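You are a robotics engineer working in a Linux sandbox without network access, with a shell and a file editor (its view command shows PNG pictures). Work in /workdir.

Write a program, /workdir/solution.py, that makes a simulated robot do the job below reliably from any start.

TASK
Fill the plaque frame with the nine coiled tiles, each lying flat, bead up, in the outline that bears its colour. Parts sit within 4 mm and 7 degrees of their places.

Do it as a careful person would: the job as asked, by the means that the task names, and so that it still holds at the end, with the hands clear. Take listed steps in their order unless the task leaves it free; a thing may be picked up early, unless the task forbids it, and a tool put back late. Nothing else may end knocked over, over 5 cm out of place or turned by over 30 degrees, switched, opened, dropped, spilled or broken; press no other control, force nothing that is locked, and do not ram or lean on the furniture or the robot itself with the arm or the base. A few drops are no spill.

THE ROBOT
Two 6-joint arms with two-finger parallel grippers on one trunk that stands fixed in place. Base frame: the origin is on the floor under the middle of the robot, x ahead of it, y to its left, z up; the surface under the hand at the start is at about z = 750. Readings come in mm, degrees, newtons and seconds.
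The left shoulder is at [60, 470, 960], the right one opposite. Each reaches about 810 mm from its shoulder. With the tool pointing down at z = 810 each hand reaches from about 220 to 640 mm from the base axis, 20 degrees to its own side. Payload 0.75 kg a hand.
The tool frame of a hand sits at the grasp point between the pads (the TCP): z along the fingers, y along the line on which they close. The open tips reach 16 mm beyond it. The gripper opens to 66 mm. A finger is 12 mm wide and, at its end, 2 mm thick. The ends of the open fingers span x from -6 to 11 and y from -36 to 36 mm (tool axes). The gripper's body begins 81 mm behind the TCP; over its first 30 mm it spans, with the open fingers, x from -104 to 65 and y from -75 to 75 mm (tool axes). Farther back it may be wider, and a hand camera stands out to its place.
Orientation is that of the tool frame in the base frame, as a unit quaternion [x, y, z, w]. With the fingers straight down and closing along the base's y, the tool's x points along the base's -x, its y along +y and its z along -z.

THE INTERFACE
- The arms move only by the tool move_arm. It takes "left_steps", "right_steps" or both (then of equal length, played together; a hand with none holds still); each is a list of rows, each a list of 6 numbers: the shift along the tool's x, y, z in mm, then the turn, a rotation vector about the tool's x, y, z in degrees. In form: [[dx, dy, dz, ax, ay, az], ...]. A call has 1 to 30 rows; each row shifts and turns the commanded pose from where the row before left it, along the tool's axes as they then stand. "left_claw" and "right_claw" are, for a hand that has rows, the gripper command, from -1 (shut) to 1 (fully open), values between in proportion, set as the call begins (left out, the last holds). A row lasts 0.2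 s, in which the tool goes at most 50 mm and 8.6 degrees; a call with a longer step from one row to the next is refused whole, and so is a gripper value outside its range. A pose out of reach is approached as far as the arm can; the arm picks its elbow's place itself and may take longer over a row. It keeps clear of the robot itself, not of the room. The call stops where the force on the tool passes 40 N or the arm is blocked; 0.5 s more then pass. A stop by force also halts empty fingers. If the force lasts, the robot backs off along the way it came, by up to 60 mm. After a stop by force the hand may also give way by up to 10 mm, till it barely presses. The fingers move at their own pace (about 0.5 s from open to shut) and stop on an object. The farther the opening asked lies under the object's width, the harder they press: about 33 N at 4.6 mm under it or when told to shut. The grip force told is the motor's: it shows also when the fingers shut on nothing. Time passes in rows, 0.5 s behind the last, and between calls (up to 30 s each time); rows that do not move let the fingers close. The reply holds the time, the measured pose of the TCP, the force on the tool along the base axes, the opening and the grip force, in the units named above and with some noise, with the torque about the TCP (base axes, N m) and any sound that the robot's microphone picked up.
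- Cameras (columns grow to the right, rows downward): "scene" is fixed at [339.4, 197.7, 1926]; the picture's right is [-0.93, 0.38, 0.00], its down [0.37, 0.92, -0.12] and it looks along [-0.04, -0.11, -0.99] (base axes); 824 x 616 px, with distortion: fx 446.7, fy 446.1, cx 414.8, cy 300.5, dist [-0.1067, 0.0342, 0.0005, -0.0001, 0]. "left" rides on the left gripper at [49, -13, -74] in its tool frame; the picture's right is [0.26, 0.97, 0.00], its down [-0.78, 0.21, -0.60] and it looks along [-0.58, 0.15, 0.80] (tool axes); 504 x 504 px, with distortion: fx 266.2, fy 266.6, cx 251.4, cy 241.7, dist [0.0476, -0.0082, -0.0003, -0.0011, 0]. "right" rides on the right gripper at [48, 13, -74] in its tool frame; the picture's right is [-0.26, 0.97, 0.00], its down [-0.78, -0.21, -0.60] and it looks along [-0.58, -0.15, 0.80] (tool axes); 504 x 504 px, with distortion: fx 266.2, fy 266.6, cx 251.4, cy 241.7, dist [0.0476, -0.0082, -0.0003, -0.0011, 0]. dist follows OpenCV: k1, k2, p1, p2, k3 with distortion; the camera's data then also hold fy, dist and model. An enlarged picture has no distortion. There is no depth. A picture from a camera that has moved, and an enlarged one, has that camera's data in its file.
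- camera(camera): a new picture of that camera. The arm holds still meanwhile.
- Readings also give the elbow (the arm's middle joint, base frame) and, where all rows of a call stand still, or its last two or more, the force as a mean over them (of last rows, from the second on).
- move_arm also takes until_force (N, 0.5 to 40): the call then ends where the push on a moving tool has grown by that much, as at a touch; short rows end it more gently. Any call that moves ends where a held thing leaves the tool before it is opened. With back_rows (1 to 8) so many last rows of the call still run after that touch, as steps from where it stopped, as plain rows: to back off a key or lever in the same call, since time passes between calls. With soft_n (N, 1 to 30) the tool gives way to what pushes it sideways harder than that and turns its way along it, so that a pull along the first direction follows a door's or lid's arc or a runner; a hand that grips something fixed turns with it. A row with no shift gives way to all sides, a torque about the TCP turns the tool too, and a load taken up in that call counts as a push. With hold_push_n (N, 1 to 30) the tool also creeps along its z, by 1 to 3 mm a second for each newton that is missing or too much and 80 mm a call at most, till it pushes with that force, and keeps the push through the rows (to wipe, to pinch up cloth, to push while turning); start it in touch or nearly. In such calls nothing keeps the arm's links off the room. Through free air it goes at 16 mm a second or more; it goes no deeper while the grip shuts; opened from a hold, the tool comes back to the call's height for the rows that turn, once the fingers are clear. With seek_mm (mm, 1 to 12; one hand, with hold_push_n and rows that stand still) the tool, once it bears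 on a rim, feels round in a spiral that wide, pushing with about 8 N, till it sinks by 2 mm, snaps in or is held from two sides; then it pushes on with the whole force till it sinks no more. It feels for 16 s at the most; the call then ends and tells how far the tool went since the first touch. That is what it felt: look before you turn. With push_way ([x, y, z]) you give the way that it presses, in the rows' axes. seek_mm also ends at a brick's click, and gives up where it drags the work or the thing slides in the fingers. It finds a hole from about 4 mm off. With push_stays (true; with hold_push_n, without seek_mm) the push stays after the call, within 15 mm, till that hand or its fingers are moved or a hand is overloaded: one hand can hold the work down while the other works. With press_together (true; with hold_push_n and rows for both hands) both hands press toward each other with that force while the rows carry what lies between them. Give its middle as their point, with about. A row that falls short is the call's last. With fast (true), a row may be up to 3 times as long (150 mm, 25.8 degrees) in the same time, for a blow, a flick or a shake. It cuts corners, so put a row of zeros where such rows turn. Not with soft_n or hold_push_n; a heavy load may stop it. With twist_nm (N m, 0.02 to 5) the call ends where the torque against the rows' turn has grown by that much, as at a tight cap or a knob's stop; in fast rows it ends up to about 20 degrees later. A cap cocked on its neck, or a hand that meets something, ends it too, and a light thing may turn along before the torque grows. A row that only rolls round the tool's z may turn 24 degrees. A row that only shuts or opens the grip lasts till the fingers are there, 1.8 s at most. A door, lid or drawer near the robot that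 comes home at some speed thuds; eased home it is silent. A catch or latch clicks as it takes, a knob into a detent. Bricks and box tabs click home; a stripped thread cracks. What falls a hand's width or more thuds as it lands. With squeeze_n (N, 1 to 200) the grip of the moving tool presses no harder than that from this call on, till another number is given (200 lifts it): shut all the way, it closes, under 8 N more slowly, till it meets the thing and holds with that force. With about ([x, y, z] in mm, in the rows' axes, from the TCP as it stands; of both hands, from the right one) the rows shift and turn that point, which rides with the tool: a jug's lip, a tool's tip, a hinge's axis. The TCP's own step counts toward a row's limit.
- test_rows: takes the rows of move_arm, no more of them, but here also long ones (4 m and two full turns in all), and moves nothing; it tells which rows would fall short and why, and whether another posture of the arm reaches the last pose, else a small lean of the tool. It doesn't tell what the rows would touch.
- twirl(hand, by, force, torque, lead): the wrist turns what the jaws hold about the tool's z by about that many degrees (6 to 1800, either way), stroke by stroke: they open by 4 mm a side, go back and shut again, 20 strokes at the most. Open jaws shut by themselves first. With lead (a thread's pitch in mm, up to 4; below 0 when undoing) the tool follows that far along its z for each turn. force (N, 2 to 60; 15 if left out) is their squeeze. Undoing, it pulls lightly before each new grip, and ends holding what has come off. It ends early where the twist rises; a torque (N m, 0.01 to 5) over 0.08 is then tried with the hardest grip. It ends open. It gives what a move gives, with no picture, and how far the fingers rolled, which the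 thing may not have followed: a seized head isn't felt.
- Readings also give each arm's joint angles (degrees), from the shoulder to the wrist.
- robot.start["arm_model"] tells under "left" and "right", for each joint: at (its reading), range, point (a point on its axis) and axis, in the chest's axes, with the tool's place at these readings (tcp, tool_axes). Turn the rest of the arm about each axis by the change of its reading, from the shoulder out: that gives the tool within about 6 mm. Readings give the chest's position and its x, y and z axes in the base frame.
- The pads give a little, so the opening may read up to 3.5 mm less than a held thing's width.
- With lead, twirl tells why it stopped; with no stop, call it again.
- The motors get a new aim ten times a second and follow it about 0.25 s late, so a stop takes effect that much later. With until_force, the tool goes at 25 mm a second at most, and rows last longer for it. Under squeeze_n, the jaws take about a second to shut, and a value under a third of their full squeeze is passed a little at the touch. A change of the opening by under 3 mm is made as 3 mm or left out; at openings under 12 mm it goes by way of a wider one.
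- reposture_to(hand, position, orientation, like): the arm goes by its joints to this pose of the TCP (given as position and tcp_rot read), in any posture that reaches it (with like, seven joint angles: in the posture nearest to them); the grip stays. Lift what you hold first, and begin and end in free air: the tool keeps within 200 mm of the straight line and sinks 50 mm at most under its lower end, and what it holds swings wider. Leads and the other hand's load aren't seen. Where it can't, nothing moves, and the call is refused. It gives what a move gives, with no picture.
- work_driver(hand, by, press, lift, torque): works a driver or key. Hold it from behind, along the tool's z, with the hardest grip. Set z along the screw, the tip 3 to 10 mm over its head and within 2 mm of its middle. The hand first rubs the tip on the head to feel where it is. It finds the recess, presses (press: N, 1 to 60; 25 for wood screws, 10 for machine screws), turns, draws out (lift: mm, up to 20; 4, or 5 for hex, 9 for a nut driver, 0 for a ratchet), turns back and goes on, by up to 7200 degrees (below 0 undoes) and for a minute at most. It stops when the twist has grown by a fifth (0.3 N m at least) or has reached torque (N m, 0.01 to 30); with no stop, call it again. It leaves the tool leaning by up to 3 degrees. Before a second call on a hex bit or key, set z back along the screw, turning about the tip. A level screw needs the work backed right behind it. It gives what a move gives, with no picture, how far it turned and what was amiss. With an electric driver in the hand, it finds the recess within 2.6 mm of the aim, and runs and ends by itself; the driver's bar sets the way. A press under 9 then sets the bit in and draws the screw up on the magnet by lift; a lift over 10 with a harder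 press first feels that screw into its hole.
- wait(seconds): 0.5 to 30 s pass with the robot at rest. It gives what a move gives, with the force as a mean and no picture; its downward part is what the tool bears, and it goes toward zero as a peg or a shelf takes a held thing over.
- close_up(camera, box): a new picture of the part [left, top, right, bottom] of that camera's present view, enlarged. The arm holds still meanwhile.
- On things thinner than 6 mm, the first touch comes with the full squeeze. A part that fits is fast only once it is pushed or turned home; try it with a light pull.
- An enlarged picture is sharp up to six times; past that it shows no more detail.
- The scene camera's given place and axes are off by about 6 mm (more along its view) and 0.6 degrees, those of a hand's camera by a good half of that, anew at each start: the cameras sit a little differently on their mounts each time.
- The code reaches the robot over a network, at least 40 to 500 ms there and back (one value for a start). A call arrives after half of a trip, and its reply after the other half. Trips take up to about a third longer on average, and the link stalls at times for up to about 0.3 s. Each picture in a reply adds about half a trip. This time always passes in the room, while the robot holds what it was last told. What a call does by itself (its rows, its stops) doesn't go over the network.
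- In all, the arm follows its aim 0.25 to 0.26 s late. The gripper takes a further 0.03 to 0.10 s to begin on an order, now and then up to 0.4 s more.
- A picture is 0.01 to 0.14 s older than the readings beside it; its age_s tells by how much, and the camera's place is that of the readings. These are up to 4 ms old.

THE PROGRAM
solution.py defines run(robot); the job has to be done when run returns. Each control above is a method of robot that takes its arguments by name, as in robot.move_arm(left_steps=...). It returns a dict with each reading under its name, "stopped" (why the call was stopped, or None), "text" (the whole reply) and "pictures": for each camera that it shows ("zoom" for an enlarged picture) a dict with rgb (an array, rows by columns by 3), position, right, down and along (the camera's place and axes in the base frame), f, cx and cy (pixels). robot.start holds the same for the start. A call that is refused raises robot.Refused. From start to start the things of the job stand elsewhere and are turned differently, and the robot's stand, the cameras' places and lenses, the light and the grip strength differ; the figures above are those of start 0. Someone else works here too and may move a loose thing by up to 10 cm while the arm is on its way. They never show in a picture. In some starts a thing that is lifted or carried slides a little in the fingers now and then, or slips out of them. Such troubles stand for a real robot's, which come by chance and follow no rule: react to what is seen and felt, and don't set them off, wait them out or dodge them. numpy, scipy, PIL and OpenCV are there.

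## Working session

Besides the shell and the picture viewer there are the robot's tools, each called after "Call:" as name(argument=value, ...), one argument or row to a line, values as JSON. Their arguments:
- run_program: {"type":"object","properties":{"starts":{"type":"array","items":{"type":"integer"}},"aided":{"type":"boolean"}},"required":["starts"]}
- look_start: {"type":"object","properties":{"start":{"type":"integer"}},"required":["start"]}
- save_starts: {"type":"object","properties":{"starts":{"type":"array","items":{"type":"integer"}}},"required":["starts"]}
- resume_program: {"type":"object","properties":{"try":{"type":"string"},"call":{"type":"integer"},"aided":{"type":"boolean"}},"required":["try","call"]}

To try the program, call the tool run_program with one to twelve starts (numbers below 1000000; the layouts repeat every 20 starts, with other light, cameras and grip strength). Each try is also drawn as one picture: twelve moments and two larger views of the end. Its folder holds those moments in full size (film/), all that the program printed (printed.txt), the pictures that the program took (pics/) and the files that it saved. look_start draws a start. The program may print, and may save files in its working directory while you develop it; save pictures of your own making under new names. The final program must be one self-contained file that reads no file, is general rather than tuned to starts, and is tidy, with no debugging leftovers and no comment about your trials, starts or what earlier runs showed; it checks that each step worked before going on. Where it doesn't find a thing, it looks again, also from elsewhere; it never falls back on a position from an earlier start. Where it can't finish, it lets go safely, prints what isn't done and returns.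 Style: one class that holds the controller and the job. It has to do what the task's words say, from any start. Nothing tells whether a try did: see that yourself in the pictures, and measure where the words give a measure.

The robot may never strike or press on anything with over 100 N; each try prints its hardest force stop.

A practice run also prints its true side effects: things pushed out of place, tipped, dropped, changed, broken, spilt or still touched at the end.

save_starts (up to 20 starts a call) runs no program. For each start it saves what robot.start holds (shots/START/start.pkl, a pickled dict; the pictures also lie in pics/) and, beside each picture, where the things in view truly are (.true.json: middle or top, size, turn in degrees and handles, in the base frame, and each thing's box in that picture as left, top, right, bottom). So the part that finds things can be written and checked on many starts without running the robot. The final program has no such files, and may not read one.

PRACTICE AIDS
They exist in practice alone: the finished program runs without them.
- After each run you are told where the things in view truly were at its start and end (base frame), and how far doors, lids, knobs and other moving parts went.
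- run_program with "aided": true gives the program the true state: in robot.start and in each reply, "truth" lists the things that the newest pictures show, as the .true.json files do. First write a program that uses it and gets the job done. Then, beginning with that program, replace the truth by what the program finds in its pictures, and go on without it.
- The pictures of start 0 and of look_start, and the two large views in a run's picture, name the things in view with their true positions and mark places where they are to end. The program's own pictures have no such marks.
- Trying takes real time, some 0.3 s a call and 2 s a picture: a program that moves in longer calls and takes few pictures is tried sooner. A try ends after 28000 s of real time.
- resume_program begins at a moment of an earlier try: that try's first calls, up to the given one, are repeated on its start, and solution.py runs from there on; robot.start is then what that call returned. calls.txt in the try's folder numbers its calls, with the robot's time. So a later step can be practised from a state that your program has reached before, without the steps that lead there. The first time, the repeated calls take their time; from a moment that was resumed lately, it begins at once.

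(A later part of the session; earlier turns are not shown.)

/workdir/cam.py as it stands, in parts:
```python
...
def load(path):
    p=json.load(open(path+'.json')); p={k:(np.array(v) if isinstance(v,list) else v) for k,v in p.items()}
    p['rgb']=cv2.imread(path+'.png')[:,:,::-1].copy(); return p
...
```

```bash
cd /workdir; ls -la . src runs; cat src/a_geometry.py
```

```text
.:
total 228712
drwxr-xr-x  8 agent agent      4096 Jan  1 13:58 .
drwxr-xr-x 22 root  root       4096 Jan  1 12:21 ..
-rw-r--r--  1 agent agent      5637 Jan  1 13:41 ba_plaque.py
-rw-r--r--  1 agent agent       873 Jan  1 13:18 cam.py
-rw-r--r--  1 agent agent 218873978 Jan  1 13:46 fits.pkl
-rw-r--r--  1 agent agent      1247 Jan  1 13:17 kin.py
-rw-r--r--  1 agent agent      1296 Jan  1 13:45 lib.py
-rw-r--r--  1 agent agent       854 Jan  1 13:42 model0.py
drwxr-xr-x  2 agent agent      4096 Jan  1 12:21 pics
-rw-r--r--  1 agent agent  15232326 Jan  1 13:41 plq.pkl
-rw-r--r--  1 agent agent      1203 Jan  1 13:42 rim.py
drwxr-xr-x  7 agent agent      4096 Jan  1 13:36 runs
drwxr-xr-x 22 agent agent      4096 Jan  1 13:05 shots
-rw-r--r--  1 agent agent      4186 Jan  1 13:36 solution.py
drwxr-xr-x  2 agent agent      4096 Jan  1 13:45 src
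drwxr-xr-x  3 agent agent      4096 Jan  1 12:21 start0
-rw-r--r--  1 agent agent       791 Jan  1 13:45 t1.py
-rw-r--r--  1 agent agent      1193 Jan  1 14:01 t2.py
-rw-r--r--  1 agent agent       856 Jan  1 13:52 t3.py
-rw-r--r--  1 agent agent      2867 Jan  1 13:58 t4.py
drwxr-xr-x  2 agent agent      4096 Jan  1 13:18 v

runs:
total 28
drwxr-xr-x 7 agent agent 4096 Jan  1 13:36 .
drwxr-xr-x 8 agent agent 4096 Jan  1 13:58 ..
drwxr-xr-x 4 agent agent 4096 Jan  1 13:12 002_start1
drwxr-xr-x 4 agent agent 4096 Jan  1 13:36 003_start1
drwxr-xr-x 4 agent agent 4096 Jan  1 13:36 003_start10
drwxr-xr-x 4 agent agent 4096 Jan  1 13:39 004_start1
drwxr-xr-x 4 agent agent 4096 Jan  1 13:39 004_start10

src:
total 36
drwxr-xr-x 2 agent agent  4096 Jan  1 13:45 .
drwxr-xr-x 8 agent agent  4096 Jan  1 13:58 ..
-rw-r--r-- 1 agent agent  3639 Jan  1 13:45 a_geometry.py
-rw-r--r-- 1 agent agent 22525 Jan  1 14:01 b_vision.py
"""Fills the plaque frame with the nine coiled tiles.

Lengths are in mm, angles in degrees, and poses are 4 x 4 matrices.
"""
from collections import namedtuple
from functools import lru_cache

import cv2
import numpy as np
from scipy.optimize import linear_sum_assignment, minimize
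from scipy.spatial.transform import Rotation

# The plaque, in its own axes: the origin is in the middle of its floor.
MESH = np.array([[(-92.8, 68.8), (-19.8, 68.8), (21.9, 68.8), (92.8, 68.8)],
                 [(-92.8, 29.8), (-37.8, 16.7), (39.0, 30.7), (92.8, 13.7)],
                 [(-92.8, -11.9), (-23.8, -30.1), (24.0, -16.0), (92.8, -33.1)],
                 [(-92.8, -68.8), (-41.7, -68.8), (39.9, -68.8), (92.8, -68.8)]])
COLOURS = ("beige", "purple", "pink", "blue", "red", "white", "brown", "yellow", "green")
PAPER = np.array([92.1, 68.1])        # half sizes of the printed sheet,
WALLS = np.array([94.5, 70.5])        # of the opening
OUTSIDE = np.array([105.5, 81.5])     # and of the whole frame
RIM = 10.0
TABLE_Z, FLOOR_Z, BOARD_Z = 750.0, 756.0, 758.0

# A tile, in its own axes: the origin is on its underside, under the bead.
INSET = 0.55                          # by so much it is smaller than its outline
THICKNESS, HEIGHT, BEAD_RADIUS = 8.0, 25.0, 7.6
CORD_Z, CORD_PITCH, CORD_FIRST = 7.0, 2.5, 1.25

Tile = namedtuple("Tile", "colour home corners normals offsets")


# ---------------------------------------------------------------- geometry

def pose(position=(0, 0, 0), turn=(0, 0, 0)):
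    """The pose with this position and this rotation vector."""
    result = np.eye(4)
    result[:3, :3] = cv2.Rodrigues(np.radians(np.asarray(turn, float)))[0]
    result[:3, 3] = position
    return result


def flat_pose(x, y, z, yaw):
    return pose((x, y, z), (0, 0, yaw))


def inverse(matrix):
    result = np.eye(4)
    result[:3, :3] = matrix[:3, :3].T
    result[:3, 3] = -matrix[:3, :3].T @ matrix[:3, 3]
    return result


def apply(matrix, points):
    return np.asarray(points, float) @ matrix[:3, :3].T + matrix[:3, 3]


def turn_of(matrix):
    return np.degrees(Rotation.from_matrix(matrix[:3, :3]).as_rotvec())


def yaw_of(matrix):
    return np.degrees(np.arctan2(matrix[1, 0] - matrix[0, 1], matrix[0, 0] + matrix[1, 1]))


def tilt_of(matrix):
    return np.degrees(np.arccos(np.clip(matrix[2, 2], -1, 1)))


def difference(goal, now):
    """The shift and the turn from one pose to another, in the axes that both are given in."""
    return np.r_[goal[:3, 3] - now[:3, 3], turn_of(goal @ inverse(now))]


def at_height(points, z):
    return np.concatenate([points, np.full(points.shape[:-1] + (1,), z)], -1)


def unit(vectors):
    return vectors / np.linalg.norm(vectors, axis=-1, keepdims=True)


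def make_tile(index):
    """The tile that belongs in one outline of the plaque."""
    row, column = divmod(index, 3)
    cell = MESH[[row + 1, row + 1, row, row], [column, column + 1, column + 1, column]]
    following = np.roll(cell, -1, 0)
    areas = cell[:, 0] * following[:, 1] - cell[:, 1] * following[:, 0]
    home = areas @ (cell + following) / (3 * areas.sum())
    normals = unit(following - cell) @ np.array([[0, 1], [-1, 0]])
    offsets = (normals * (cell - home)).sum(1) + INSET
    corners = np.array([np.linalg.solve(normals[[i - 1, i]], offsets[[i - 1, i]]) for i in range(4)])
    return Tile(COLOURS[index], home, corners, normals, offsets)


TILES = {colour: make_tile(index) for index, colour in enumerate(COLOURS)}


def insets(tile, points):
    """How far points in a tile's plane lie inside each of its four edges."""
    return points[..., :2] @ tile.normals.T - tile.offsets
```

```bash
cd /workdir; cat src/b_vision.py
```

```text
# ---------------------------------------------------------------- pictures

# A picture with the pose of its camera. For a hand's camera, hand holds the
# tool's pose in the camera's axes and the opening of the fingers.
View = namedtuple("View", "rgb camera lens hand")
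Fit = namedtuple("Fit", "pose score support")
Marks = namedtuple("Marks", "points normals shifts weights")
PIXEL = 0.4


def make_view(picture):
    camera = np.eye(4)
    axes = np.array([picture["right"], picture["down"], picture["along"]], float).T
    camera[:3, :3] = Rotation.from_matrix(axes).as_matrix()
    camera[:3, 3] = picture["position"]
    lens = (picture["f"], picture.get("fy", picture["f"]), picture["cx"], picture["cy"],
            *picture.get("dist", np.zeros(5))[:4])
    return View(np.asarray(picture["rgb"], np.float32), camera, lens, None)


def project(view, frame, points):
    """The pixels of points that are given in the axes of a frame."""
    fx, fy, cx, cy, k1, k2, p1, p2 = view.lens
    local = apply(inverse(view.camera) @ frame, points)
    depth = np.maximum(local[..., 2], 1e-3)
    x, y = np.clip(local[..., 0] / depth, -1.6, 1.6), np.clip(local[..., 1] / depth, -1.6, 1.6)
    r2 = x * x + y * y
    radial = 1 + r2 * (k1 + k2 * r2)
    return np.stack([fx * (x * radial + 2 * p1 * x * y + p2 * (r2 + 2 * x * x)) + cx,
                     fy * (y * radial + 2 * p2 * x * y + p1 * (r2 + 2 * y * y)) + cy], -1)


def in_sight(view, frame, points):
    """Which points lie in the picture and are not behind the camera's own fingers."""
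    pixels = project(view, frame, points)
    seen = (pixels > 1).all(-1) & (pixels < np.array(view.rgb.shape[1::-1]) - 2).all(-1)
    if view.hand is not None:
        tool, opening = view.hand
        eye = inverse(tool)[:3, 3]
        rays = apply(inverse(view.camera @ tool) @ frame, points) - eye
        for z, front in ((17.5, 8.0), (-10.0, 15.0), (-40.0, 24.0)):
            crossing = eye + rays * ((z - eye[2]) / np.maximum(rays[..., 2:], 1e-3))
            seen &= (crossing[..., 0] > front) | (np.abs(crossing[..., 1]) < opening / 2 - 2)
    return seen


def sample(view, frame, points):
    """The colours at a two-dimensional array of points."""
    pixels = project(view, frame, points).astype(np.float32)
    return cv2.remap(view.rgb, pixels[..., 0], pixels[..., 1], cv2.INTER_CUBIC,
                     borderMode=cv2.BORDER_REPLICATE).clip(0, 255)


@lru_cache(maxsize=32)
def grid(half_x, half_y, z=0.0, step=PIXEL):
    """Points of a plane, with x along the columns and y along the rows."""
    x, y = (np.arange(-round(half / step), round(half / step) + 1) * step for half in (half_x, half_y))
    return at_height(np.stack(np.meshgrid(x, y), -1), z)


def blur(image, size, step=PIXEL):
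    if np.iscomplexobj(image):
        return blur(image.real, size, step) + 1j * blur(image.imag, size, step)
    return cv2.GaussianBlur(np.ascontiguousarray(image, np.float32), (0, 0), size / step)


def stripes(colours, step=PIXEL):
    """The part of a plane's brightness that varies as finely as the cords, at even contrast."""
    brightness = np.log(colours.mean(-1) + 15)
    band = blur(brightness, 0.35, step) - blur(brightness, 0.8, step)
    return band / np.sqrt(blur(band * band, 1.8, step) + 0.006 ** 2)


def grain(colours, step=PIXEL):
    """The direction of fine stripes as a doubled angle; the length is near 1 for clear ones."""
    brightness = np.log(colours.mean(-1) + 15)
    band = blur(brightness, 0.35, step) - blur(brightness, 0.8, step)
    down, across = np.gradient(band, step)
    slope = across + 1j * down
    return blur(slope * slope, 1.2, step) / (blur(np.abs(slope) ** 2, 1.2, step) + 0.015 ** 2)


def behind_tile(tile, eye, points):
    """Which points a tile or its bead hides from an eye; both are given in the tile's axes."""
    rays = (eye - points) / (eye[2] - points[..., 2:])
    hidden = np.zeros(points.shape[:-1], bool)
    for z in (0.0, THICKNESS):
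        crossing = points + rays * (z - points[..., 2:])
        hidden |= (points[..., 2] < z + 2) & (insets(tile, crossing).min(-1) > -1.5)
    return hidden | behind_bead(eye, points)


def behind_bead(eye, points):
    rays = (eye - points) / (eye[2] - points[..., 2:])
    z = points[..., 2] - (points * rays)[..., :2].sum(-1) / ((rays[..., :2] ** 2).sum(-1) + 1e-9)
    nearest = points + rays * (np.clip(z, THICKNESS + 2, HEIGHT - 2) - points[..., 2])[..., None]
    return np.hypot(nearest[..., 0], nearest[..., 1]) < BEAD_RADIUS + 1.5


def unhidden(view, frame, points, others):
    """Which points are in sight, given other tiles as (tile, pose) pairs."""
    seen = in_sight(view, frame, points)
    for tile, place in others:
        back = inverse(place)
        seen &= ~behind_tile(tile, apply(back, view.camera[:3, 3]), apply(back @ frame, points))
    return seen


def cord_points(tile, step=1.6):
    """Points spread over a tile's coil, and the direction across the cord at each."""
    points = grid(48, 38, CORD_Z, step).reshape(-1, 3)
    depths = insets(tile, points)
    keep = (depths.min(1) > 0.5) & (np.hypot(points[:, 0], points[:, 1]) > BEAD_RADIUS + 2)
    return points[keep], tile.normals[depths[keep].argmin(1)]


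def match_grain(field, step, points, normals, yaws):
    """Finds the shift and the yaw at which the normals at these points agree best with a grain field."""
    half = int(np.linalg.norm(points, axis=1).max() / step) + 2
    image = np.dstack([field.real, field.imag]).astype(np.float32)
    best = (-1.0, np.zeros(2), 0.0)
    for yaw in yaws:
        spin = np.exp(1j * np.radians(yaw))
        places = (points[:, 0] + 1j * points[:, 1]) * spin / step
        doubled = ((normals[:, 0] + 1j * normals[:, 1]) * spin) ** 2
        pattern = np.zeros((2 * half + 1, 2 * half + 1, 2), np.float32)
        np.add.at(pattern, (np.rint(places.imag).astype(int) + half, np.rint(places.real).astype(int) + half),
                  np.c_[doubled.real, doubled.imag])
        scores = cv2.matchTemplate(image, pattern, cv2.TM_CCORR) / len(points)
        _, score, _, place = cv2.minMaxLoc(scores)
        if score > best[0]:
            best = (score, (np.array(place) + half - (np.array(field.shape[::-1]) - 1) / 2) * step, yaw)
    return best


def search_plane(view, frame, points, normals, reach, yaws, others=()):
    """Slides and turns a frame in its own plane until marks on it match the picture's grain."""
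    half = 1.2 * (int((np.linalg.norm(points[:, :2], axis=1).max() + reach) / 1.2) + 3)
    plane = grid(half, half, float(np.median(points[:, 2])))
    field = grain(sample(view, frame, plane))[::3, ::3] * unhidden(view, frame, plane[::3, ::3], others)
    score, shift, yaw = match_grain(field, 3 * PIXEL, points[:, :2], normals, yaws)
    return frame @ flat_pose(*shift, 0, yaw), score


def mark_jacobian(eye, marks):
    """How marks seem to shift along their normals as the frame that bears them shifts and turns."""
    rays = marks.points - eye
    lever = at_height(marks.normals, 0.0)
    lever[:, 2] = -(marks.normals * rays[:, :2]).sum(1) / rays[:, 2]
    return np.c_[lever, np.radians(np.cross(marks.points, lever))]


def solve_step(jacobian, shifts, weights, spread, pull, stiffness):
    """A robust least-squares step, drawn toward pull with the given stiffness matrix."""
    step = np.zeros(jacobian.shape[1])
    for width in (4 * spread, 2 * spread, spread):
        robust = weights / (1 + ((shifts - jacobian @ step) / width) ** 2)
        step = np.linalg.solve(jacobian.T @ (jacobian * robust[:, None]) + stiffness,
                               jacobian.T @ (robust * shifts) + stiffness @ pull)
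    return step


def join_marks(groups):
    empty = Marks(np.zeros((0, 3)), np.zeros((0, 2)), np.zeros(0), np.zeros(0))
    return Marks(*map(np.concatenate, zip(empty, *groups)))


def wrap(shifts):
    return (shifts + CORD_PITCH / 2) % CORD_PITCH - CORD_PITCH / 2


def read_cords(view, frame, members, others, span=1):
    """Marks on the cords of tiles that ride on a frame, given as (tile, pose in the frame).

    Their shifts are known only up to whole cords. Also gives the pairs of marks
    that lie span apart along one edge's cords, and how well each mark agrees.
    """
    plane = grid(48, 38.4, CORD_Z)
    coarse = plane[::4, ::4]
    groups, pairs, agreement, count = [], [np.zeros((0, 2), int)], [np.zeros((0, 2))], 0
    for tile, local in members:
        place = frame @ local
        neighbours = [(other, frame @ spot) for other, spot in members if other is not tile]
        seen = unhidden(view, place, coarse, [*others, *neighbours])
        seen &= ~behind_bead(apply(inverse(place), view.camera[:3, 3]), coarse)
        depths = insets(tile, plane)
        depth, nearest = depths.min(-1), depths.argmin(-1)
        usable = cv2.resize(seen.astype(np.float32), plane.shape[1::-1]) * np.clip(depth - 0.3, 0, 1)
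        if usable.sum() < 300:
            continue
        waves = stripes(sample(view, place, plane)) * np.exp(-2j * np.pi * (depth - CORD_FIRST) / CORD_PITCH)
        agreement.append(np.c_[waves.real[usable > 0.5], usable[usable > 0.5]])
        for edge in range(4):
            area = usable * (nearest == edge)
            keep = (area[::4, ::4] > 0.5) & (blur(area, 1.5)[::4, ::4] > 0.4)
            phases = blur(waves * area, 1.5)[::4, ::4][keep]
            groups.append(Marks(apply(local, coarse[keep]), np.tile(local[:2, :2] @ tile.normals[edge], (len(phases), 1)),
                                -np.angle(phases) * CORD_PITCH / (2 * np.pi), 0.06 * np.abs(phases) ** 2))
            index = np.full(keep.shape, -1)
            index[keep] = count + np.arange(len(phases))
            count += len(phases)
            for near, far in ((index[:-span], index[span:]), (index[:, :-span], index[:, span:])):
                pairs.append(np.stack([near, far], -1)[(near >= 0) & (far >= 0)])
    return join_marks(groups), np.concatenate(pairs), np.concatenate(agreement).prod(1) / 0.7


def no_marks(frame, reach):
    return join_marks([])


def improve(view, frame, members, others, edges, guess, stiffness, span=0):
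    """One step toward the true pose; with a span it goes by the cords' spacing and direction alone."""
    cords, pairs, agreement = read_cords(view, frame, members, others, max(span, 1))
    lines = edges(frame, 3.0 if span else 1.2)
    eye = apply(inverse(frame), view.camera[:3, 3])
    jacobian, shifts, weights = mark_jacobian(eye, cords), cords.shifts, cords.weights
    if span:
        near, far = pairs.T
        jacobian = np.r_[jacobian[far] - jacobian[near], 0.02 * span * jacobian]
        shifts = np.r_[wrap(shifts[far] - shifts[near]), 0 * shifts]
        weights = np.r_[np.sqrt(weights[far] * weights[near]), weights] * 6
    step = solve_step(np.r_[jacobian, mark_jacobian(eye, lines)], np.r_[shifts, lines.shifts],
                      np.r_[weights, lines.weights], 0.2 + 0.05 * span,
                      difference(inverse(frame) @ guess, np.eye(4)), stiffness)
    hits = lines.weights * (np.abs(lines.shifts) < 0.4)
    total = 0.01 * len(agreement) + len(hits) + 5
    return Fit(frame @ pose(step[:3], step[3:]), (0.01 * agreement.sum() + hits.sum()) / total, total - 5)


def shift_candidates(view, frame, members, others, edges, reach=4.4):
    """The shifts within the plane at which the cords fit, the best first."""
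    shifts = grid(reach, reach, 0.0, 0.2)[..., :2]
    cords, lines = read_cords(view, frame, members, others)[0], edges(frame, 3.0)
    scores = np.exp(-((lines.shifts - shifts @ lines.normals.T) / 0.5) ** 2) @ lines.weights
    directions, index = np.unique(cords.normals, axis=0, return_inverse=True)
    for number, normal in enumerate(directions):
        own = index.ravel() == number
        phase = np.exp(2j * np.pi * cords.shifts[own] / CORD_PITCH) @ cords.weights[own]
        scores = scores + (phase * np.exp(-2j * np.pi * (shifts @ normal) / CORD_PITCH)).real
    peaks = (scores >= cv2.dilate(scores, np.ones((7, 7)))) & (scores >= 0.55 * scores.max())
    order = np.argsort(-scores[peaks] * (1 - 0.04 * np.linalg.norm(shifts[peaks], axis=1)))
    return shifts[peaks][order[:6]] if scores.max() > 0 else np.zeros((1, 2))


def refine(view, frame, members, others=(), edges=no_marks, guess=None, doubt=(20, 20, 20, 15, 15, 15)):
    """The exact pose of a frame that is placed to about 3 mm; doubt is that of the guessed pose."""
    terms = (members, others, edges, frame if guess is None else guess, np.diag((0.25 / np.array(doubt)) ** 2))
    for span in (2, 3, 5):
        frame = improve(view, frame, *terms, span).pose
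    fits = []
    for shift in shift_candidates(view, frame, members, others, edges):
        fit = Fit(frame @ pose((*shift, 0)), 0, 0)
        for _ in range(3):
            fit = improve(view, fit.pose, *terms)
        fits.append(fit)
    best = max(fits, key=lambda fit: (fit.score - 0.4) * (fit.support + 5))
    return improve(view, best.pose, *terms)


def fit_tile(view, tile, guess, reach, turn, others=(), doubt=(20, 20, 20, 15, 15, 15)):
    """Finds a tile within reach and turn of a guessed pose."""
    members = [(tile, np.eye(4))]
    points, normals = cord_points(tile)
    place = search_plane(view, guess, points, normals, reach, np.arange(-turn, turn + 1, 4.0), others)[0]
    for span in (1, 2, 2):
        place = improve(view, place, members, others, no_marks, place, np.diag((0.25 / np.array(doubt)) ** 2), span).pose
    place = search_plane(view, place, points, normals, 5, [0], others)[0]
    return refine(view, place, members, others, guess=guess, doubt=doubt)


# ---------------------------------------------------------------- the plaque in a picture

def along_segments(segments, z, spacing=3.0, margin=5.0):
    """Points along segments, and the normals to their left."""
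    points, normals = [], []
    for start, end in segments:
        way = unit(end - start)
        distances = np.arange(margin, np.linalg.norm(end - start) - margin, spacing)
        points.append(start + distances[:, None] * way)
        normals.append(np.tile((-way[1], way[0]), (len(distances), 1)))
    return at_height(np.concatenate(points), z), np.concatenate(normals)


def along_rectangle(half, z, spacing=3.0):
    corners = half * np.array([(1, 1), (-1, 1), (-1, -1), (1, -1)])
    return along_segments(zip(corners, np.roll(corners, -1, 0)), z, spacing)


def along_lines(spacing=3.0):
    rows = [(MESH[r, c], MESH[r, c + 1]) for r in (1, 2) for c in range(3)]
    columns = [(MESH[r, c], MESH[r + 1, c]) for c in (1, 2) for r in range(3)]
    return along_segments(rows + columns, 0.0, spacing)


def profiles(view, frame, points, normals, reach):
    """The brightness across marks, every 0.1 mm."""
    offsets = np.arange(-round(reach * 10), round(reach * 10) + 1) / 10
    across = points[:, None] + offsets[:, None] * at_height(normals, 0.0)[:, None]
    along = at_height(normals[:, ::-1] * (1, -1), 0.0)[:, None]
    brightness = np.mean([sample(view, frame, across + step * along).mean(-1) for step in (-1, 0, 1)], 0)
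    return cv2.GaussianBlur(brightness, (21, 1), 2.5)


def peak_marks(points, normals, response, valid, weight):
    """Marks at the peaks of responses that are given across them every 0.1 mm."""
    peak = response.argmax(1)
    valid = valid[np.arange(len(peak)), peak] & (peak > 0) & (peak < response.shape[1] - 1)
    return Marks(points, normals, (peak - (response.shape[1] - 1) / 2) / 10, weight * valid)


def paper_marks(view, plaque, others, reach):
    """Marks on the printed lines and on the sheet's edge, where nothing hides them."""
    eye = apply(inverse(plaque), view.camera[:3, 3])
    groups = []
    for is_line, (points, normals) in ((True, along_lines()), (False, along_rectangle(PAPER, 0.0))):
        over_rim = points + (eye - points) * RIM / eye[2]
        seen = (np.abs(over_rim[:, :2]) < WALLS - 0.7).all(1)
        for side in (-1.5, 1.5):
            seen &= unhidden(view, plaque, points + side * at_height(normals, 0.0), others)
        if not seen.any():
            continue
        points, normals = points[seen], normals[seen]
        level = profiles(view, plaque, points, normals, reach + 1.3)
        before, here, after = level[:, :-26], level[:, 13:-13], level[:, 26:]
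        if is_line:
            groups.append(peak_marks(points, normals, before + after - 2 * here,
                                     np.minimum(before, after) > 1.03 * here + 2, 1.0))
        else:
            groups.append(peak_marks(points, normals, level[:, 17:-9] - level[:, 9:-17], after > 1.3 * before + 5, 0.4))
    return join_marks(groups)


def rim_profiles(view, plaque, reach):
    """Points on the middle of the rim, their normals and the fine detail of the brightness across them."""
    points, normals = along_rectangle((WALLS + OUTSIDE + 1.5) / 2, RIM, 6.0)
    level = np.log(profiles(view, plaque, points, normals, 6.5 + reach + 0.5) + 15)
    return points, normals, level[:, 10:] - level[:, :-10]


def rim_marks(view, plaque, reference, reach):
    """Marks on the rim, by its look in an earlier picture of the same camera."""
    points, normals, detail = rim_profiles(view, plaque, reach)
    response = np.array([cv2.matchTemplate(now[None], then[None], cv2.TM_CCORR_NORMED)[0]
                         for now, then in zip(detail, reference)])
    return peak_marks(points, normals, response, response > 0.75, 1.0)


def plaque_features(laid):
    """Points and normals of all that shows a direction on a plaque with tiles laid as (tile, pose) pairs."""
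    points, normals = along_lines(1.0)
    features = [(points, normals), along_rectangle(PAPER, 0.0, 2.0), along_rectangle(OUTSIDE, RIM, 2.0)]
    for tile, place in laid:
        points, normals = cord_points(tile, 3.2)
        features.append((apply(place, points), normals @ place[:2, :2].T))
    return [np.concatenate(part) for part in zip(*features)]


def search_plaque(view, guess, laid, reach, yaws, others=()):
    """The plaque's pose to about 2 mm, and a score."""
    points, normals = plaque_features(laid)
    eye = apply(inverse(guess), view.camera[:3, 3])
    height = CORD_Z / 2
    points = eye + (points - eye) * ((eye[2] - height) / (eye[2] - points[:, 2:]))
    return search_plane(view, guess, points, normals, reach, yaws, others)


def bright_rectangles(view, count=3):
    """The likeliest poses of an empty plaque, up to a half turn: a bright sheet in a dark rim."""
    step, centre = 3.0, flat_pose(400, 0, FLOOR_Z, 0)
    plane = grid(420, 750, 0.0, step)
    image = np.log(sample(view, centre, plane).min(-1) + 25).astype(np.float32)
    window = grid(135, 135, 0.0, step)
    found = []
    for yaw in range(0, 180, 5):
        local = np.abs(apply(flat_pose(0, 0, 0, -yaw), window)[..., :2])
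        sheet = (local < PAPER - 2).all(-1) & (local > PAPER - 30).any(-1)
        rim = (local < OUTSIDE).all(-1) & (local > WALLS).any(-1)
        scores = cv2.matchTemplate(image, (sheet / sheet.sum() - rim / rim.sum()).astype(np.float32), cv2.TM_CCORR)
        peaks = np.nonzero(scores >= cv2.dilate(scores, np.ones((21, 21))))
        margin = len(window) // 2
        found += [(scores[r, c], centre @ flat_pose(*plane[r + margin, c + margin], yaw)) for r, c in zip(*peaks)]
    chosen = []
    for _, place in sorted(found, key=lambda item: -item[0]):
        if len(chosen) < count and all(np.linalg.norm(place[:3, 3] - other[:3, 3]) > 60 for other in chosen):
            chosen.append(place)
    return chosen


# ---------------------------------------------------------------- tiles in a picture

def hue_at(view, frame, points):
    """The median colour at some points, without its brightness."""
    colour = np.log(np.median(sample(view, frame, points[None])[0], 0) + 20)
    return colour - colour.mean()


def spot_tiles(view, centre, half):
    """Places of the table that show coiled cord; for each, every tile's best pose there and its score."""
    step, frame = 0.6, flat_pose(*centre, BOARD_Z, 0)
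    plane = grid(half, half, CORD_Z, step)
    field = grain(sample(view, frame, plane), step)[::3, ::3] * in_sight(view, frame, plane[::3, ::3])
    plane, step = plane[::3, ::3], 3 * step
    strength = blur(np.abs(field), 12, step) - 0.7 * np.abs(blur(field, 12, step))
    peaks = (strength >= cv2.dilate(strength, np.ones((21, 21)))) & (strength > 0.15)
    padded, spots = np.pad(field, 38), []
    for row, column in zip(*np.nonzero(peaks)):
        window = padded[row:row + 77, column:column + 77]
        matches = {}
        for colour, tile in TILES.items():
            points, normals = cord_points(tile, 2.4)
            score, shift, yaw = match_grain(window, step, points[:, :2], normals, range(0, 360, 8))
            matches[colour] = Fit(frame @ flat_pose(*(plane[row, column, :2] + shift), 0, yaw), score, 0)
        spots.append(matches)
    return spots


# ---------------------------------------------------------------- the fingers in a picture

def find_fingertips(view, tool, opening):
    """How far the fingertips lie from where the tool's pose puts them, in its axes, and how clearly they show."""
    points, ways = [], []
    for side in (1, -1):
        y = side * (opening / 2 + 0.35)
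        edges = (((10.4, y + side * 8.7, 1), (7.5, y + side * 1.7, 16)), ((7.5, y, 16), (-2.5, y, 16)),
                 ((-2.5, y, 16), (-5.4, y, 1)))
        for start, end in np.array(edges):
            points += list(start + np.linspace(0.15, 0.85, 10)[:, None] * (end - start))
            ways += [side * unit(end - start)] * 10
    points = np.array(points)
    tangents = unit(project(view, tool, points + 0.1 * np.array(ways)) - project(view, tool, points))
    down, across = np.gradient(cv2.GaussianBlur(np.log(view.rgb.mean(-1) + 15), (0, 0), 1.5))
    axes = (inverse(tool) @ view.camera)[:3, :3]
    shift = np.zeros(3)
    for side_reach, depth_reach, count in ((11, 16, 33), (1.2, 3, 13)):
        sideways, depths = np.linspace(-side_reach, side_reach, count), np.linspace(-depth_reach, depth_reach, 17)
        shifts = shift + np.stack(np.meshgrid(sideways, sideways, depths), -1).reshape(-1, 3) @ axes.T
        pixels = project(view, tool, points + shifts[:, None]).astype(np.float32)
        slopes = [cv2.remap(image, pixels[..., 0], pixels[..., 1], cv2.INTER_LINEAR) for image in (across, down)]
        scores = np.tanh((slopes[1] * tangents[:, 0] - slopes[0] * tangents[:, 1]) / 0.12).mean(1)
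        shift = shifts[scores.argmax()]
    return shift, scores.max()
```

```bash
cd /workdir; cat lib.py kin.py t2.py solution.py
```

```text
import glob,pickle,json,time
exec(''.join(open(f).read() for f in sorted(glob.glob('/workdir/src/[a-y]_*.py'))))
np.set_printoptions(precision=2,suppress=True,linewidth=200)
TRUTH=['brown','yellow','green','blue','red','white','beige','purple','pink']
def truth(s):
    th=json.load(open(f'/workdir/shots/{s%20}/pics/000_scene.true.json'))['things']; out={}
    for c,t in zip(TRUTH,[t for t in th if t['name']=='coiled tile']):
        k=TILES[c].corners; out[c]=(flat_pose(*t['centre'][:2],t['centre'][2]-12,t['yaw'])@pose((*-(k.max(0)+k.min(0))/2,0)),t['tilt'])
    t=[t for t in th if t['name']=='plaque frame'][0]; out['plaque']=(flat_pose(*t['centre'][:2],FLOOR_Z,t['yaw']),0)
    return out
def quat_pose(r,h):
    T=np.eye(4); T[:3,:3]=Rotation.from_quat(r[h+'_tcp_rot']).as_matrix(); T[:3,3]=r[h+'_position']; return T
def draw(view,items,k=1):
    im=cv2.resize(view.rgb.astype(np.uint8)[:,:,::-1],None,fx=k,fy=k,interpolation=cv2.INTER_CUBIC).copy()
    for tile,T in items:
        a=np.linspace(0,6.283,20)
        for P in (at_height(tile.corners,CORD_Z),at_height(tile.corners,0.),np.c_[4.8*np.cos(a),4.8*np.sin(a),0*a+HEIGHT]):
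            u=(project(view,T,P)+.5)*k-.5
            cv2.polylines(im,[np.rint(u*16).astype(np.int32)],True,(255,255,0),1,cv2.LINE_AA,4)
    return im
import numpy as np
from scipy.spatial.transform import Rotation as Rot
IDX=[0,1,3,4,5,6]
class Kin:
    def __init__(s,model,chest):
        s.at=np.array(model['at'])[IDX]; s.pt=np.array(model['point'])[IDX]+chest; s.ax=np.array(model['axis'])[IDX]
        s.ax/=np.linalg.norm(s.ax,axis=1)[:,None]
        s.rng=np.array(model['range'])[IDX]
        s.p0=np.array(model['tcp'])+chest; s.R0=Rot.from_matrix(np.array(model['tool_axes']).T).as_matrix()
    def fk(s,q,jac=False):
        R=np.eye(3); t=np.zeros(3); ax=[];pt=[]
        for i in range(6):
            ax.append(R@s.ax[i]); pt.append(R@s.pt[i]+t)
            Ri=Rot.from_rotvec(s.ax[i]*np.radians(q[i]-s.at[i])).as_matrix()
            t=t+R@(s.pt[i]-Ri@s.pt[i]); R=R@Ri
        p=R@s.p0+t; R=R@s.R0
        if jac:
            J=np.array([np.r_[np.cross(a,p-c)*np.pi/180,a] for a,c in zip(ax,pt)]).T
            return p,R,J
        return p,R
    def ik(s,p,R,q):
        q=np.array(q,float)
        for _ in range(40):
            pp,RR,J=s.fk(q,True)
            e=np.r_[p-pp,np.degrees(Rot.from_matrix(R@RR.T).as_rotvec())]
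            if np.abs(e).max()<1e-4: break
            d=np.linalg.solve(J.T@J+1e-4*np.eye(6),J.T@e); d*=min(1,20/np.abs(d).max()); q+=d
        return q
from lib import *
F=[(s,g,c,View(*v),Fit(*f)) for s,g,c,v,f in pickle.load(open('fits.pkl','rb'))]
F=[(s,g,c,v,fit_tile(v,TILES[c],f.pose,10,4)) for s,g,c,v,f in F if g[0]=='htile']
print([round(f[4].score,2) for f in F],[round(f[4].support) for f in F])
rng=np.random.default_rng(0)
for tilt,dz in ((5,5),(10,8),(20,10)):
    ok=0;n=0;t=time.time()
    for s,g,c,v,f in F:
        a=rng.uniform(0,6.28); G=f.pose@pose((*rng.uniform(-15,15,2),rng.choice([-1,1])*dz),(tilt*np.cos(a),tilt*np.sin(a),rng.uniform(-6,6)))
        r=fit_tile(v,TILES[c],G,25,8); d=difference(r.pose,f.pose); good=np.abs(d).max()<.6; ok+=good;n+=1
        if not good: print('  ',s,g,round(r.score,2),round(f.score,2),d)
    print(tilt,dz,ok,n,(time.time()-t)/n)
for s in (1,9,10,11,16):
    st=pickle.load(open(f'shots/{s}/start.pkl','rb'))
    print(s,[find_fingertips(make_view(st['pictures'][h]),quat_pose(st,h),66) for h in('left','right')])
for s in range(20):
    st=pickle.load(open(f'shots/{s}/start.pkl','rb')); t=time.time()
    b=bright_rectangles(make_view(st['pictures']['scene'])); d=difference(b[0],truth(s)['plaque'][0]); print(s,d[:2].round(),round((d[5]+90)%180-90),end=' | ')
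print(time.time()-t)
import numpy as np, cv2, json, pickle
def project(p,P):
    d=np.asarray(P,float)-p['position']
    z=d@p['along']; x=d@p['right']/z; y=d@p['down']/z
    k=p.get('dist')
    if k is not None:
        r2=x*x+y*y; s=1+k[0]*r2+k[1]*r2*r2
        x,y=x*s+2*k[2]*x*y+k[3]*(r2+2*x*x), y*s+k[2]*(r2+2*y*y)+2*k[3]*x*y
    return np.stack([x*p['f']+p['cx'],y*p.get('fy',p['f'])+p['cy']],-1)
def load(path):
    p=json.load(open(path+'.json')); p={k:(np.array(v) if isinstance(v,list) else v) for k,v in p.items()}
    p['rgb']=cv2.imread(path+'.png')[:,:,::-1].copy(); return p
def rect(p,c,yaw,z,hw,hh,res):
    u,v=np.meshgrid(np.arange(-hw,hw,res),-np.arange(-hh,hh,res))
    a=np.radians(yaw); P=np.stack([c[0]+u*np.cos(a)-v*np.sin(a),c[1]+u*np.sin(a)+v*np.cos(a),0*u+z],-1)
    m=project(p,P).astype(np.float32)
    return cv2.remap(p['rgb'],m[...,0],m[...,1],cv2.INTER_CUBIC)
import numpy as np, pickle, cv2
from scipy.spatial.transform import Rotation as Rot
LOG=[]
def run(robot):
    st=robot.start; S={'last':st}
    def log(tag,r):
        LOG.append((tag,r)); S['last']=r if 'left_position' in r else S['last']; return r
    def pose(h): return np.array(S['last'][h+'_position']),Rot.from_quat(S['last'][h+'_tcp_rot'])
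    cmd={h:pose(h) for h in('left','right')}
    def down(yaw): return Rot.from_euler('z',yaw,degrees=True)*Rot.from_quat([0,1,0,0])
    def rows(p0,r0,p1,r1,step=40,ang=8):
        n=int(max(1,np.ceil(np.linalg.norm(p1-p0)/step),np.ceil(np.degrees((r0.inv()*r1).magnitude())/ang)))
        rv=(r0.inv()*r1).as_rotvec()/n; out=[]; r=r0
        for i in range(n):
            out.append([*r.inv().apply((p1-p0)/n),*np.degrees(rv)]); r=r*Rot.from_rotvec(rv)
        return [[float(v) for v in o] for o in out]
    def go(h,p,r,**kw):
        p=np.array(p,float)
        rs=rows(*cmd[h],p,r)
        res=log(('move',h,p,r.as_matrix()),robot.move_arm(**{h+'_steps':rs+[[0]*6]},**kw)); cmd[h]=(p,r)
        pm,rm=pose(h)
        if res['stopped'] or np.linalg.norm(pm-p)>15: print(h,'cmd',p.round(1),'err',(pm-p).round(1),res['stopped'])
        return res
    T=[t for t in st['truth'] if t['name']=='coiled tile']; PL=[t for t in st['truth'] if t['name']=='plaque frame'][0]
    sc=st['pictures']['scene']
    def zoom(tag,P,half=51):
        c=project(sc,P)
        return log(tag,robot.close_up(camera='scene',box=[int(c[0]-half*4/3),int(c[1]-half),int(c[0]+half*4/3),int(c[1]+half)]))
    go('left',[360,470,1050],down(0)); go('right',[360,-470,1050],down(0))
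    go('left',[110,765,1050],down(80)); go('right',[110,-765,1050],down(-80))
    log(('scene',),robot.camera(camera='scene'))
    zoom(('plaque',),PL['centre'],70)
    for i,t in enumerate(T): zoom(('tile',i),t['centre'])
    go('left',[360,470,1000],down(0)); go('right',[360,-470,1000],down(0))
    for i,t in enumerate(T):
        h='left' if t['centre'][1]>PL['centre'][1] else 'right'
        c=np.array(t['centre'])
        for yaw,z in ((0,815),(70 if h=='right' else -70,805)):
            go(h,[c[0],c[1],860],down(yaw)); go(h,[c[0],c[1],z],down(yaw))
            log(('htile',i,h),robot.camera(camera=h))
            go(h,[c[0],c[1],860],down(yaw))
    go('right',[360,-470,1000],down(0))
    c=np.array(PL['centre'])
    for yaw,z in ((0,900),(0,830),(-90,870),(-90,815),(-170,860),(-90,900),(0,900),(80,860)):
        r=down(yaw); p=c+r.apply([-20,0,0]); p[2]=z
        go('left',p,r); log(('hplaque',),robot.camera(camera='left'))
    go('left',[c[0],c[1],900],down(0))
    for claw in (0,-0.5,-1):
        go('left',[c[0],c[1],900],down(0),left_claw=claw); r=go('left',[c[0],c[1],900],down(0)); print(claw,r['left_grip_width']); log(('fingers',),robot.camera(camera='left'))
    go('left',[360,400,900],down(0))
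    for y in (470,):
      for x in (180,200,220,240,260,280):
        o=[]
        for yaw in (-150,-120,-90,-45,0,45,90,120,150,170):
            rs=rows(*cmd['left'],np.array([x+100,y,870.]),down(yaw),1000,1000)+rows(np.array([x+100,y,870.]),down(yaw),np.array([x,y,783.]),down(yaw),1000,1000)
            t=robot.test_rows(left_steps=rs)['text']; o.append('%d:%s'%(yaw,'ok' if 'short' not in t else t[30:90]))
        print(x,y,o)
    pickle.dump(LOG,open('log.pkl','wb'))
```

View /workdir/start0/pics/000_scene.png

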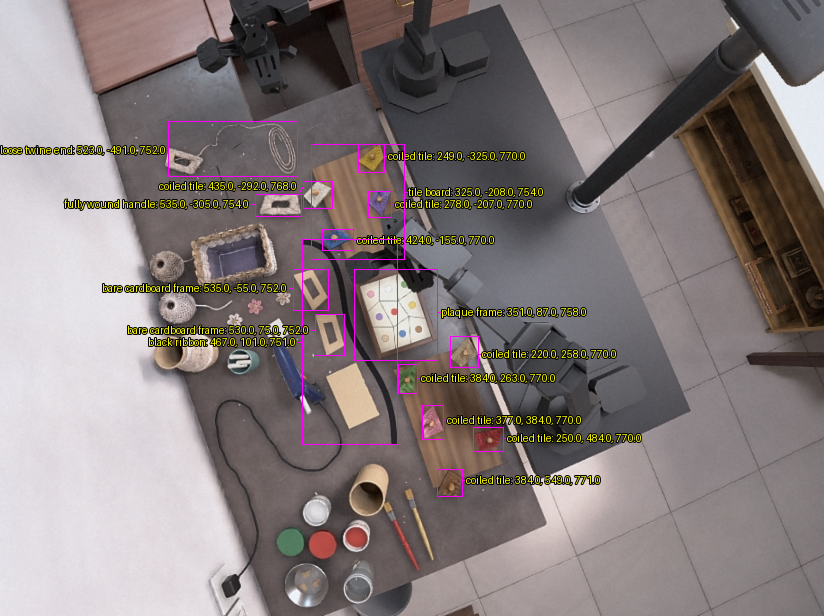

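```bash
cd /workdir; ls runs/004_start1/pics | head -100 | tr '\n' ' '; cat runs/004_start1/printed.txt | cut -c1-200 | head -50; python3 -c "
import pickle
st=pickle.load(open('shots/0/start.pkl','rb'))
print(st.keys()); print(st['arm_model']['left']); print(st['text'][:1500])
"
```

```text
000_left.json 000_left.png 000_right.json 000_right.png 000_scene.json 000_scene.png 006_scene.json 006_scene.png 007_zoom.json 007_zoom.png 008_zoom.json 008_zoom.png 009_zoom.json 009_zoom.png 010_zoom.json 010_zoom.png 011_zoom.json 011_zoom.png 012_zoom.json 012_zoom.png 013_zoom.json 013_zoom.png 014_zoom.json 014_zoom.png 015_zoom.json 015_zoom.png 016_zoom.json 016_zoom.png 022_left.json 022_left.png 027_left.json 027_left.png 032_right.json 032_right.png 037_right.json 037_right.png 042_left.json 042_left.png 047_left.json 047_left.png 052_right.json 052_right.png 057_right.json 057_right.png 062_left.json 062_left.png 067_left.json 067_left.png 072_right.json 072_right.png 077_right.json 077_right.png 082_left.json 082_left.png 087_left.json 087_left.png 092_right.json 092_right.png 097_right.json 097_right.png 102_left.json 102_left.png 106_left.json 106_left.png 111_left.json 111_left.png 114_left.json 114_left.png 116_left.json 116_left.png 118_left.json 118_left.png 121_left.json 121_left.png 123_left.json 123_left.png 126_left.json 126_left.png 128_left.json 128_left.png 133_left.json 133_left.png 136_left.json 136_left.png 139_left.json 139_left.png left cmd [471. 276. 860.] err [ -6.8   6.  -12.1] None
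left cmd [471. 276. 860.] err [ -5.4   5.1 -14.2] None
right cmd [461. -88. 860.] err [ -1.6  -5.9 -18.8] None
right cmd [461. -88. 860.] err [ -0.8  -4.1 -18. ] None
left cmd [435.  70. 870.] err [ -3.1   6.5 -22.4] None
left cmd [415.3  86.5 860. ] err [  0.7   5.5 -18.8] None
left cmd [438.5 109.7 860. ] err [ -1.5   3.9 -15.9] None
left cmd [435.  90. 900.] err [  0.    6.1 -15.3] None
left cmd [435.  90. 900.] err [  0.4   5.6 -15.1] None
left cmd [435.  90. 900.] err [  0.5   5.6 -14.9] None
0 33.0
left cmd [435.  90. 900.] err [  0.5   5.4 -14.7] None
left cmd [435.  90. 900.] err [  0.5   5.3 -14.5] None
-0.5 17.0
left cmd [435.  90. 900.] err [  0.5   5.3 -14.3] None
left cmd [435.  90. 900.] err [  0.5   5.3 -14.2] None
-1 0.0
180 470 ["-150:w 2 (row 2: the arm would meet the robot's body; short by 63", "-120:w 2 (row 2: the arm would meet the robot's body; short by 62", "-90:w 2 (row 2: the arm would meet the robot's body;
200 470 ["-150:w 2 (row 2: the arm would meet the robot's body; short by 51", "-120:w 2 (row 2: the arm would meet the robot's body; short by 44", "-90:w 2 (row 2: the arm would meet the robot's body;
220 470 ["-150:w 2 (row 2: the arm would meet the robot's body; short by 37", "-120:w 2 (row 2: the arm would meet the robot's body; short by 23", "-90:w 2 (row 2: the arm would meet the robot's body;
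240 470 ["-150:w 2 (row 2: the arm would meet the robot's body; short by 20", '-120:ok', "-90:w 2 (row 2: the arm would meet the robot's body; short by 6.", '-45:ok', '0:ok', '45:ok', "90:w 2 (row 2: 
260 470 ['-150:ok', '-120:ok', '-90:ok', '-45:ok', '0:ok', '45:ok', '90:ok', '120:ok', "150:w 2 (row 2: the arm would meet the robot's body; short by 4.", "170:w 2 (row 2: the arm would meet the robot
280 470 ['-150:ok', '-120:ok', '-90:ok', '-45:ok', '0:ok', '45:ok', '90:ok', '120:ok', '150:ok', '170:ok']
dict_keys(['stopped', 'text', 'clock', 'left_position', 'left_tcp_rot', 'left_contact_force', 'left_moment', 'left_grip_width', 'left_gripper_force', 'left_joint angles', 'left_elbow', 'right_position', 'right_tcp_rot', 'right_contact_force', 'right_moment', 'right_grip_width', 'right_gripper_force', 'right_joint angles', 'right_elbow', 'chest position', 'chest axes', 'pictures', 'arm_model'])
{'at': [62.53, 29.53, 0.0, 50.07, -0.02, 101.39, 62.19], 'range': [[-175.0, 175.0], [-104.0, 70.0], [0.0, 0.0], [2.0, 178.0], [-175.0, 175.0], [-105.0, 126.0], [-175.0, 175.0]], 'point': [[60.0, 470.0, -48.0], [60.0, 470.0, 0.0], [60.0, 470.0, 0.0], [152.1, 292.8, 231.7], [242.8, 118.3, 267.8], [288.2, 31.0, 285.9], [287.4, 32.7, 181.1]], 'axis': [[0.0, 0.0, -1.0], [0.8873, 0.4613, 0.0], [0.0, 0.0, 0.0], [0.8873, 0.4613, 0.0], [-0.4537, 0.8727, -0.1806], [0.8872, 0.4613, 0.0003], [0.0077, -0.0154, 0.9999]], 'slides': [False, False, False, False, False, False, False], 'tcp': [286.7, 34.1, 86.2], 'tool_axes': [[-1.0, 0.0051, 0.0069], [0.0052, 0.9999, 0.0154], [-0.0069, 0.0154, -0.9999]]}
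clock: 0.0
left_position: [286.8, 34.2, 1046.3]
left_tcp_rot: [0.003, 1.0, 0.008, -0.003]
left_contact_force: [-0.7, 0.3, 0.3]
left_moment: [0.0, 0.01, -0.03]
left_grip_width: 66.1
left_gripper_force: 0.0
left_joint angles: [62.5, 29.5, 0.0, 50.1, 0.0, 101.4, 62.2]
left_elbow: [152.1, 292.9, 1192.2]
right_position: [402.7, -433.8, 1085.0]
right_tcp_rot: [-0.001, 1.0, 0.001, -0.007]
right_contact_force: [-0.5, 0.3, 0.0]
right_moment: [0.02, -0.05, 0.02]
right_grip_width: 66.1
right_gripper_force: 0.1
right_joint angles: [5.9, -2.2, 0.0, 87.9, 0.2, 95.1, 5.8]
right_elbow: [108.0, -465.1, 1262.0]
chest position: [-0.1, 0.1, 959.9]
chest axes: [[1.0, -0.0002, 0.0], [0.0002, 1.0, 0.0], [0.0, 0.0, 1.0]]
```

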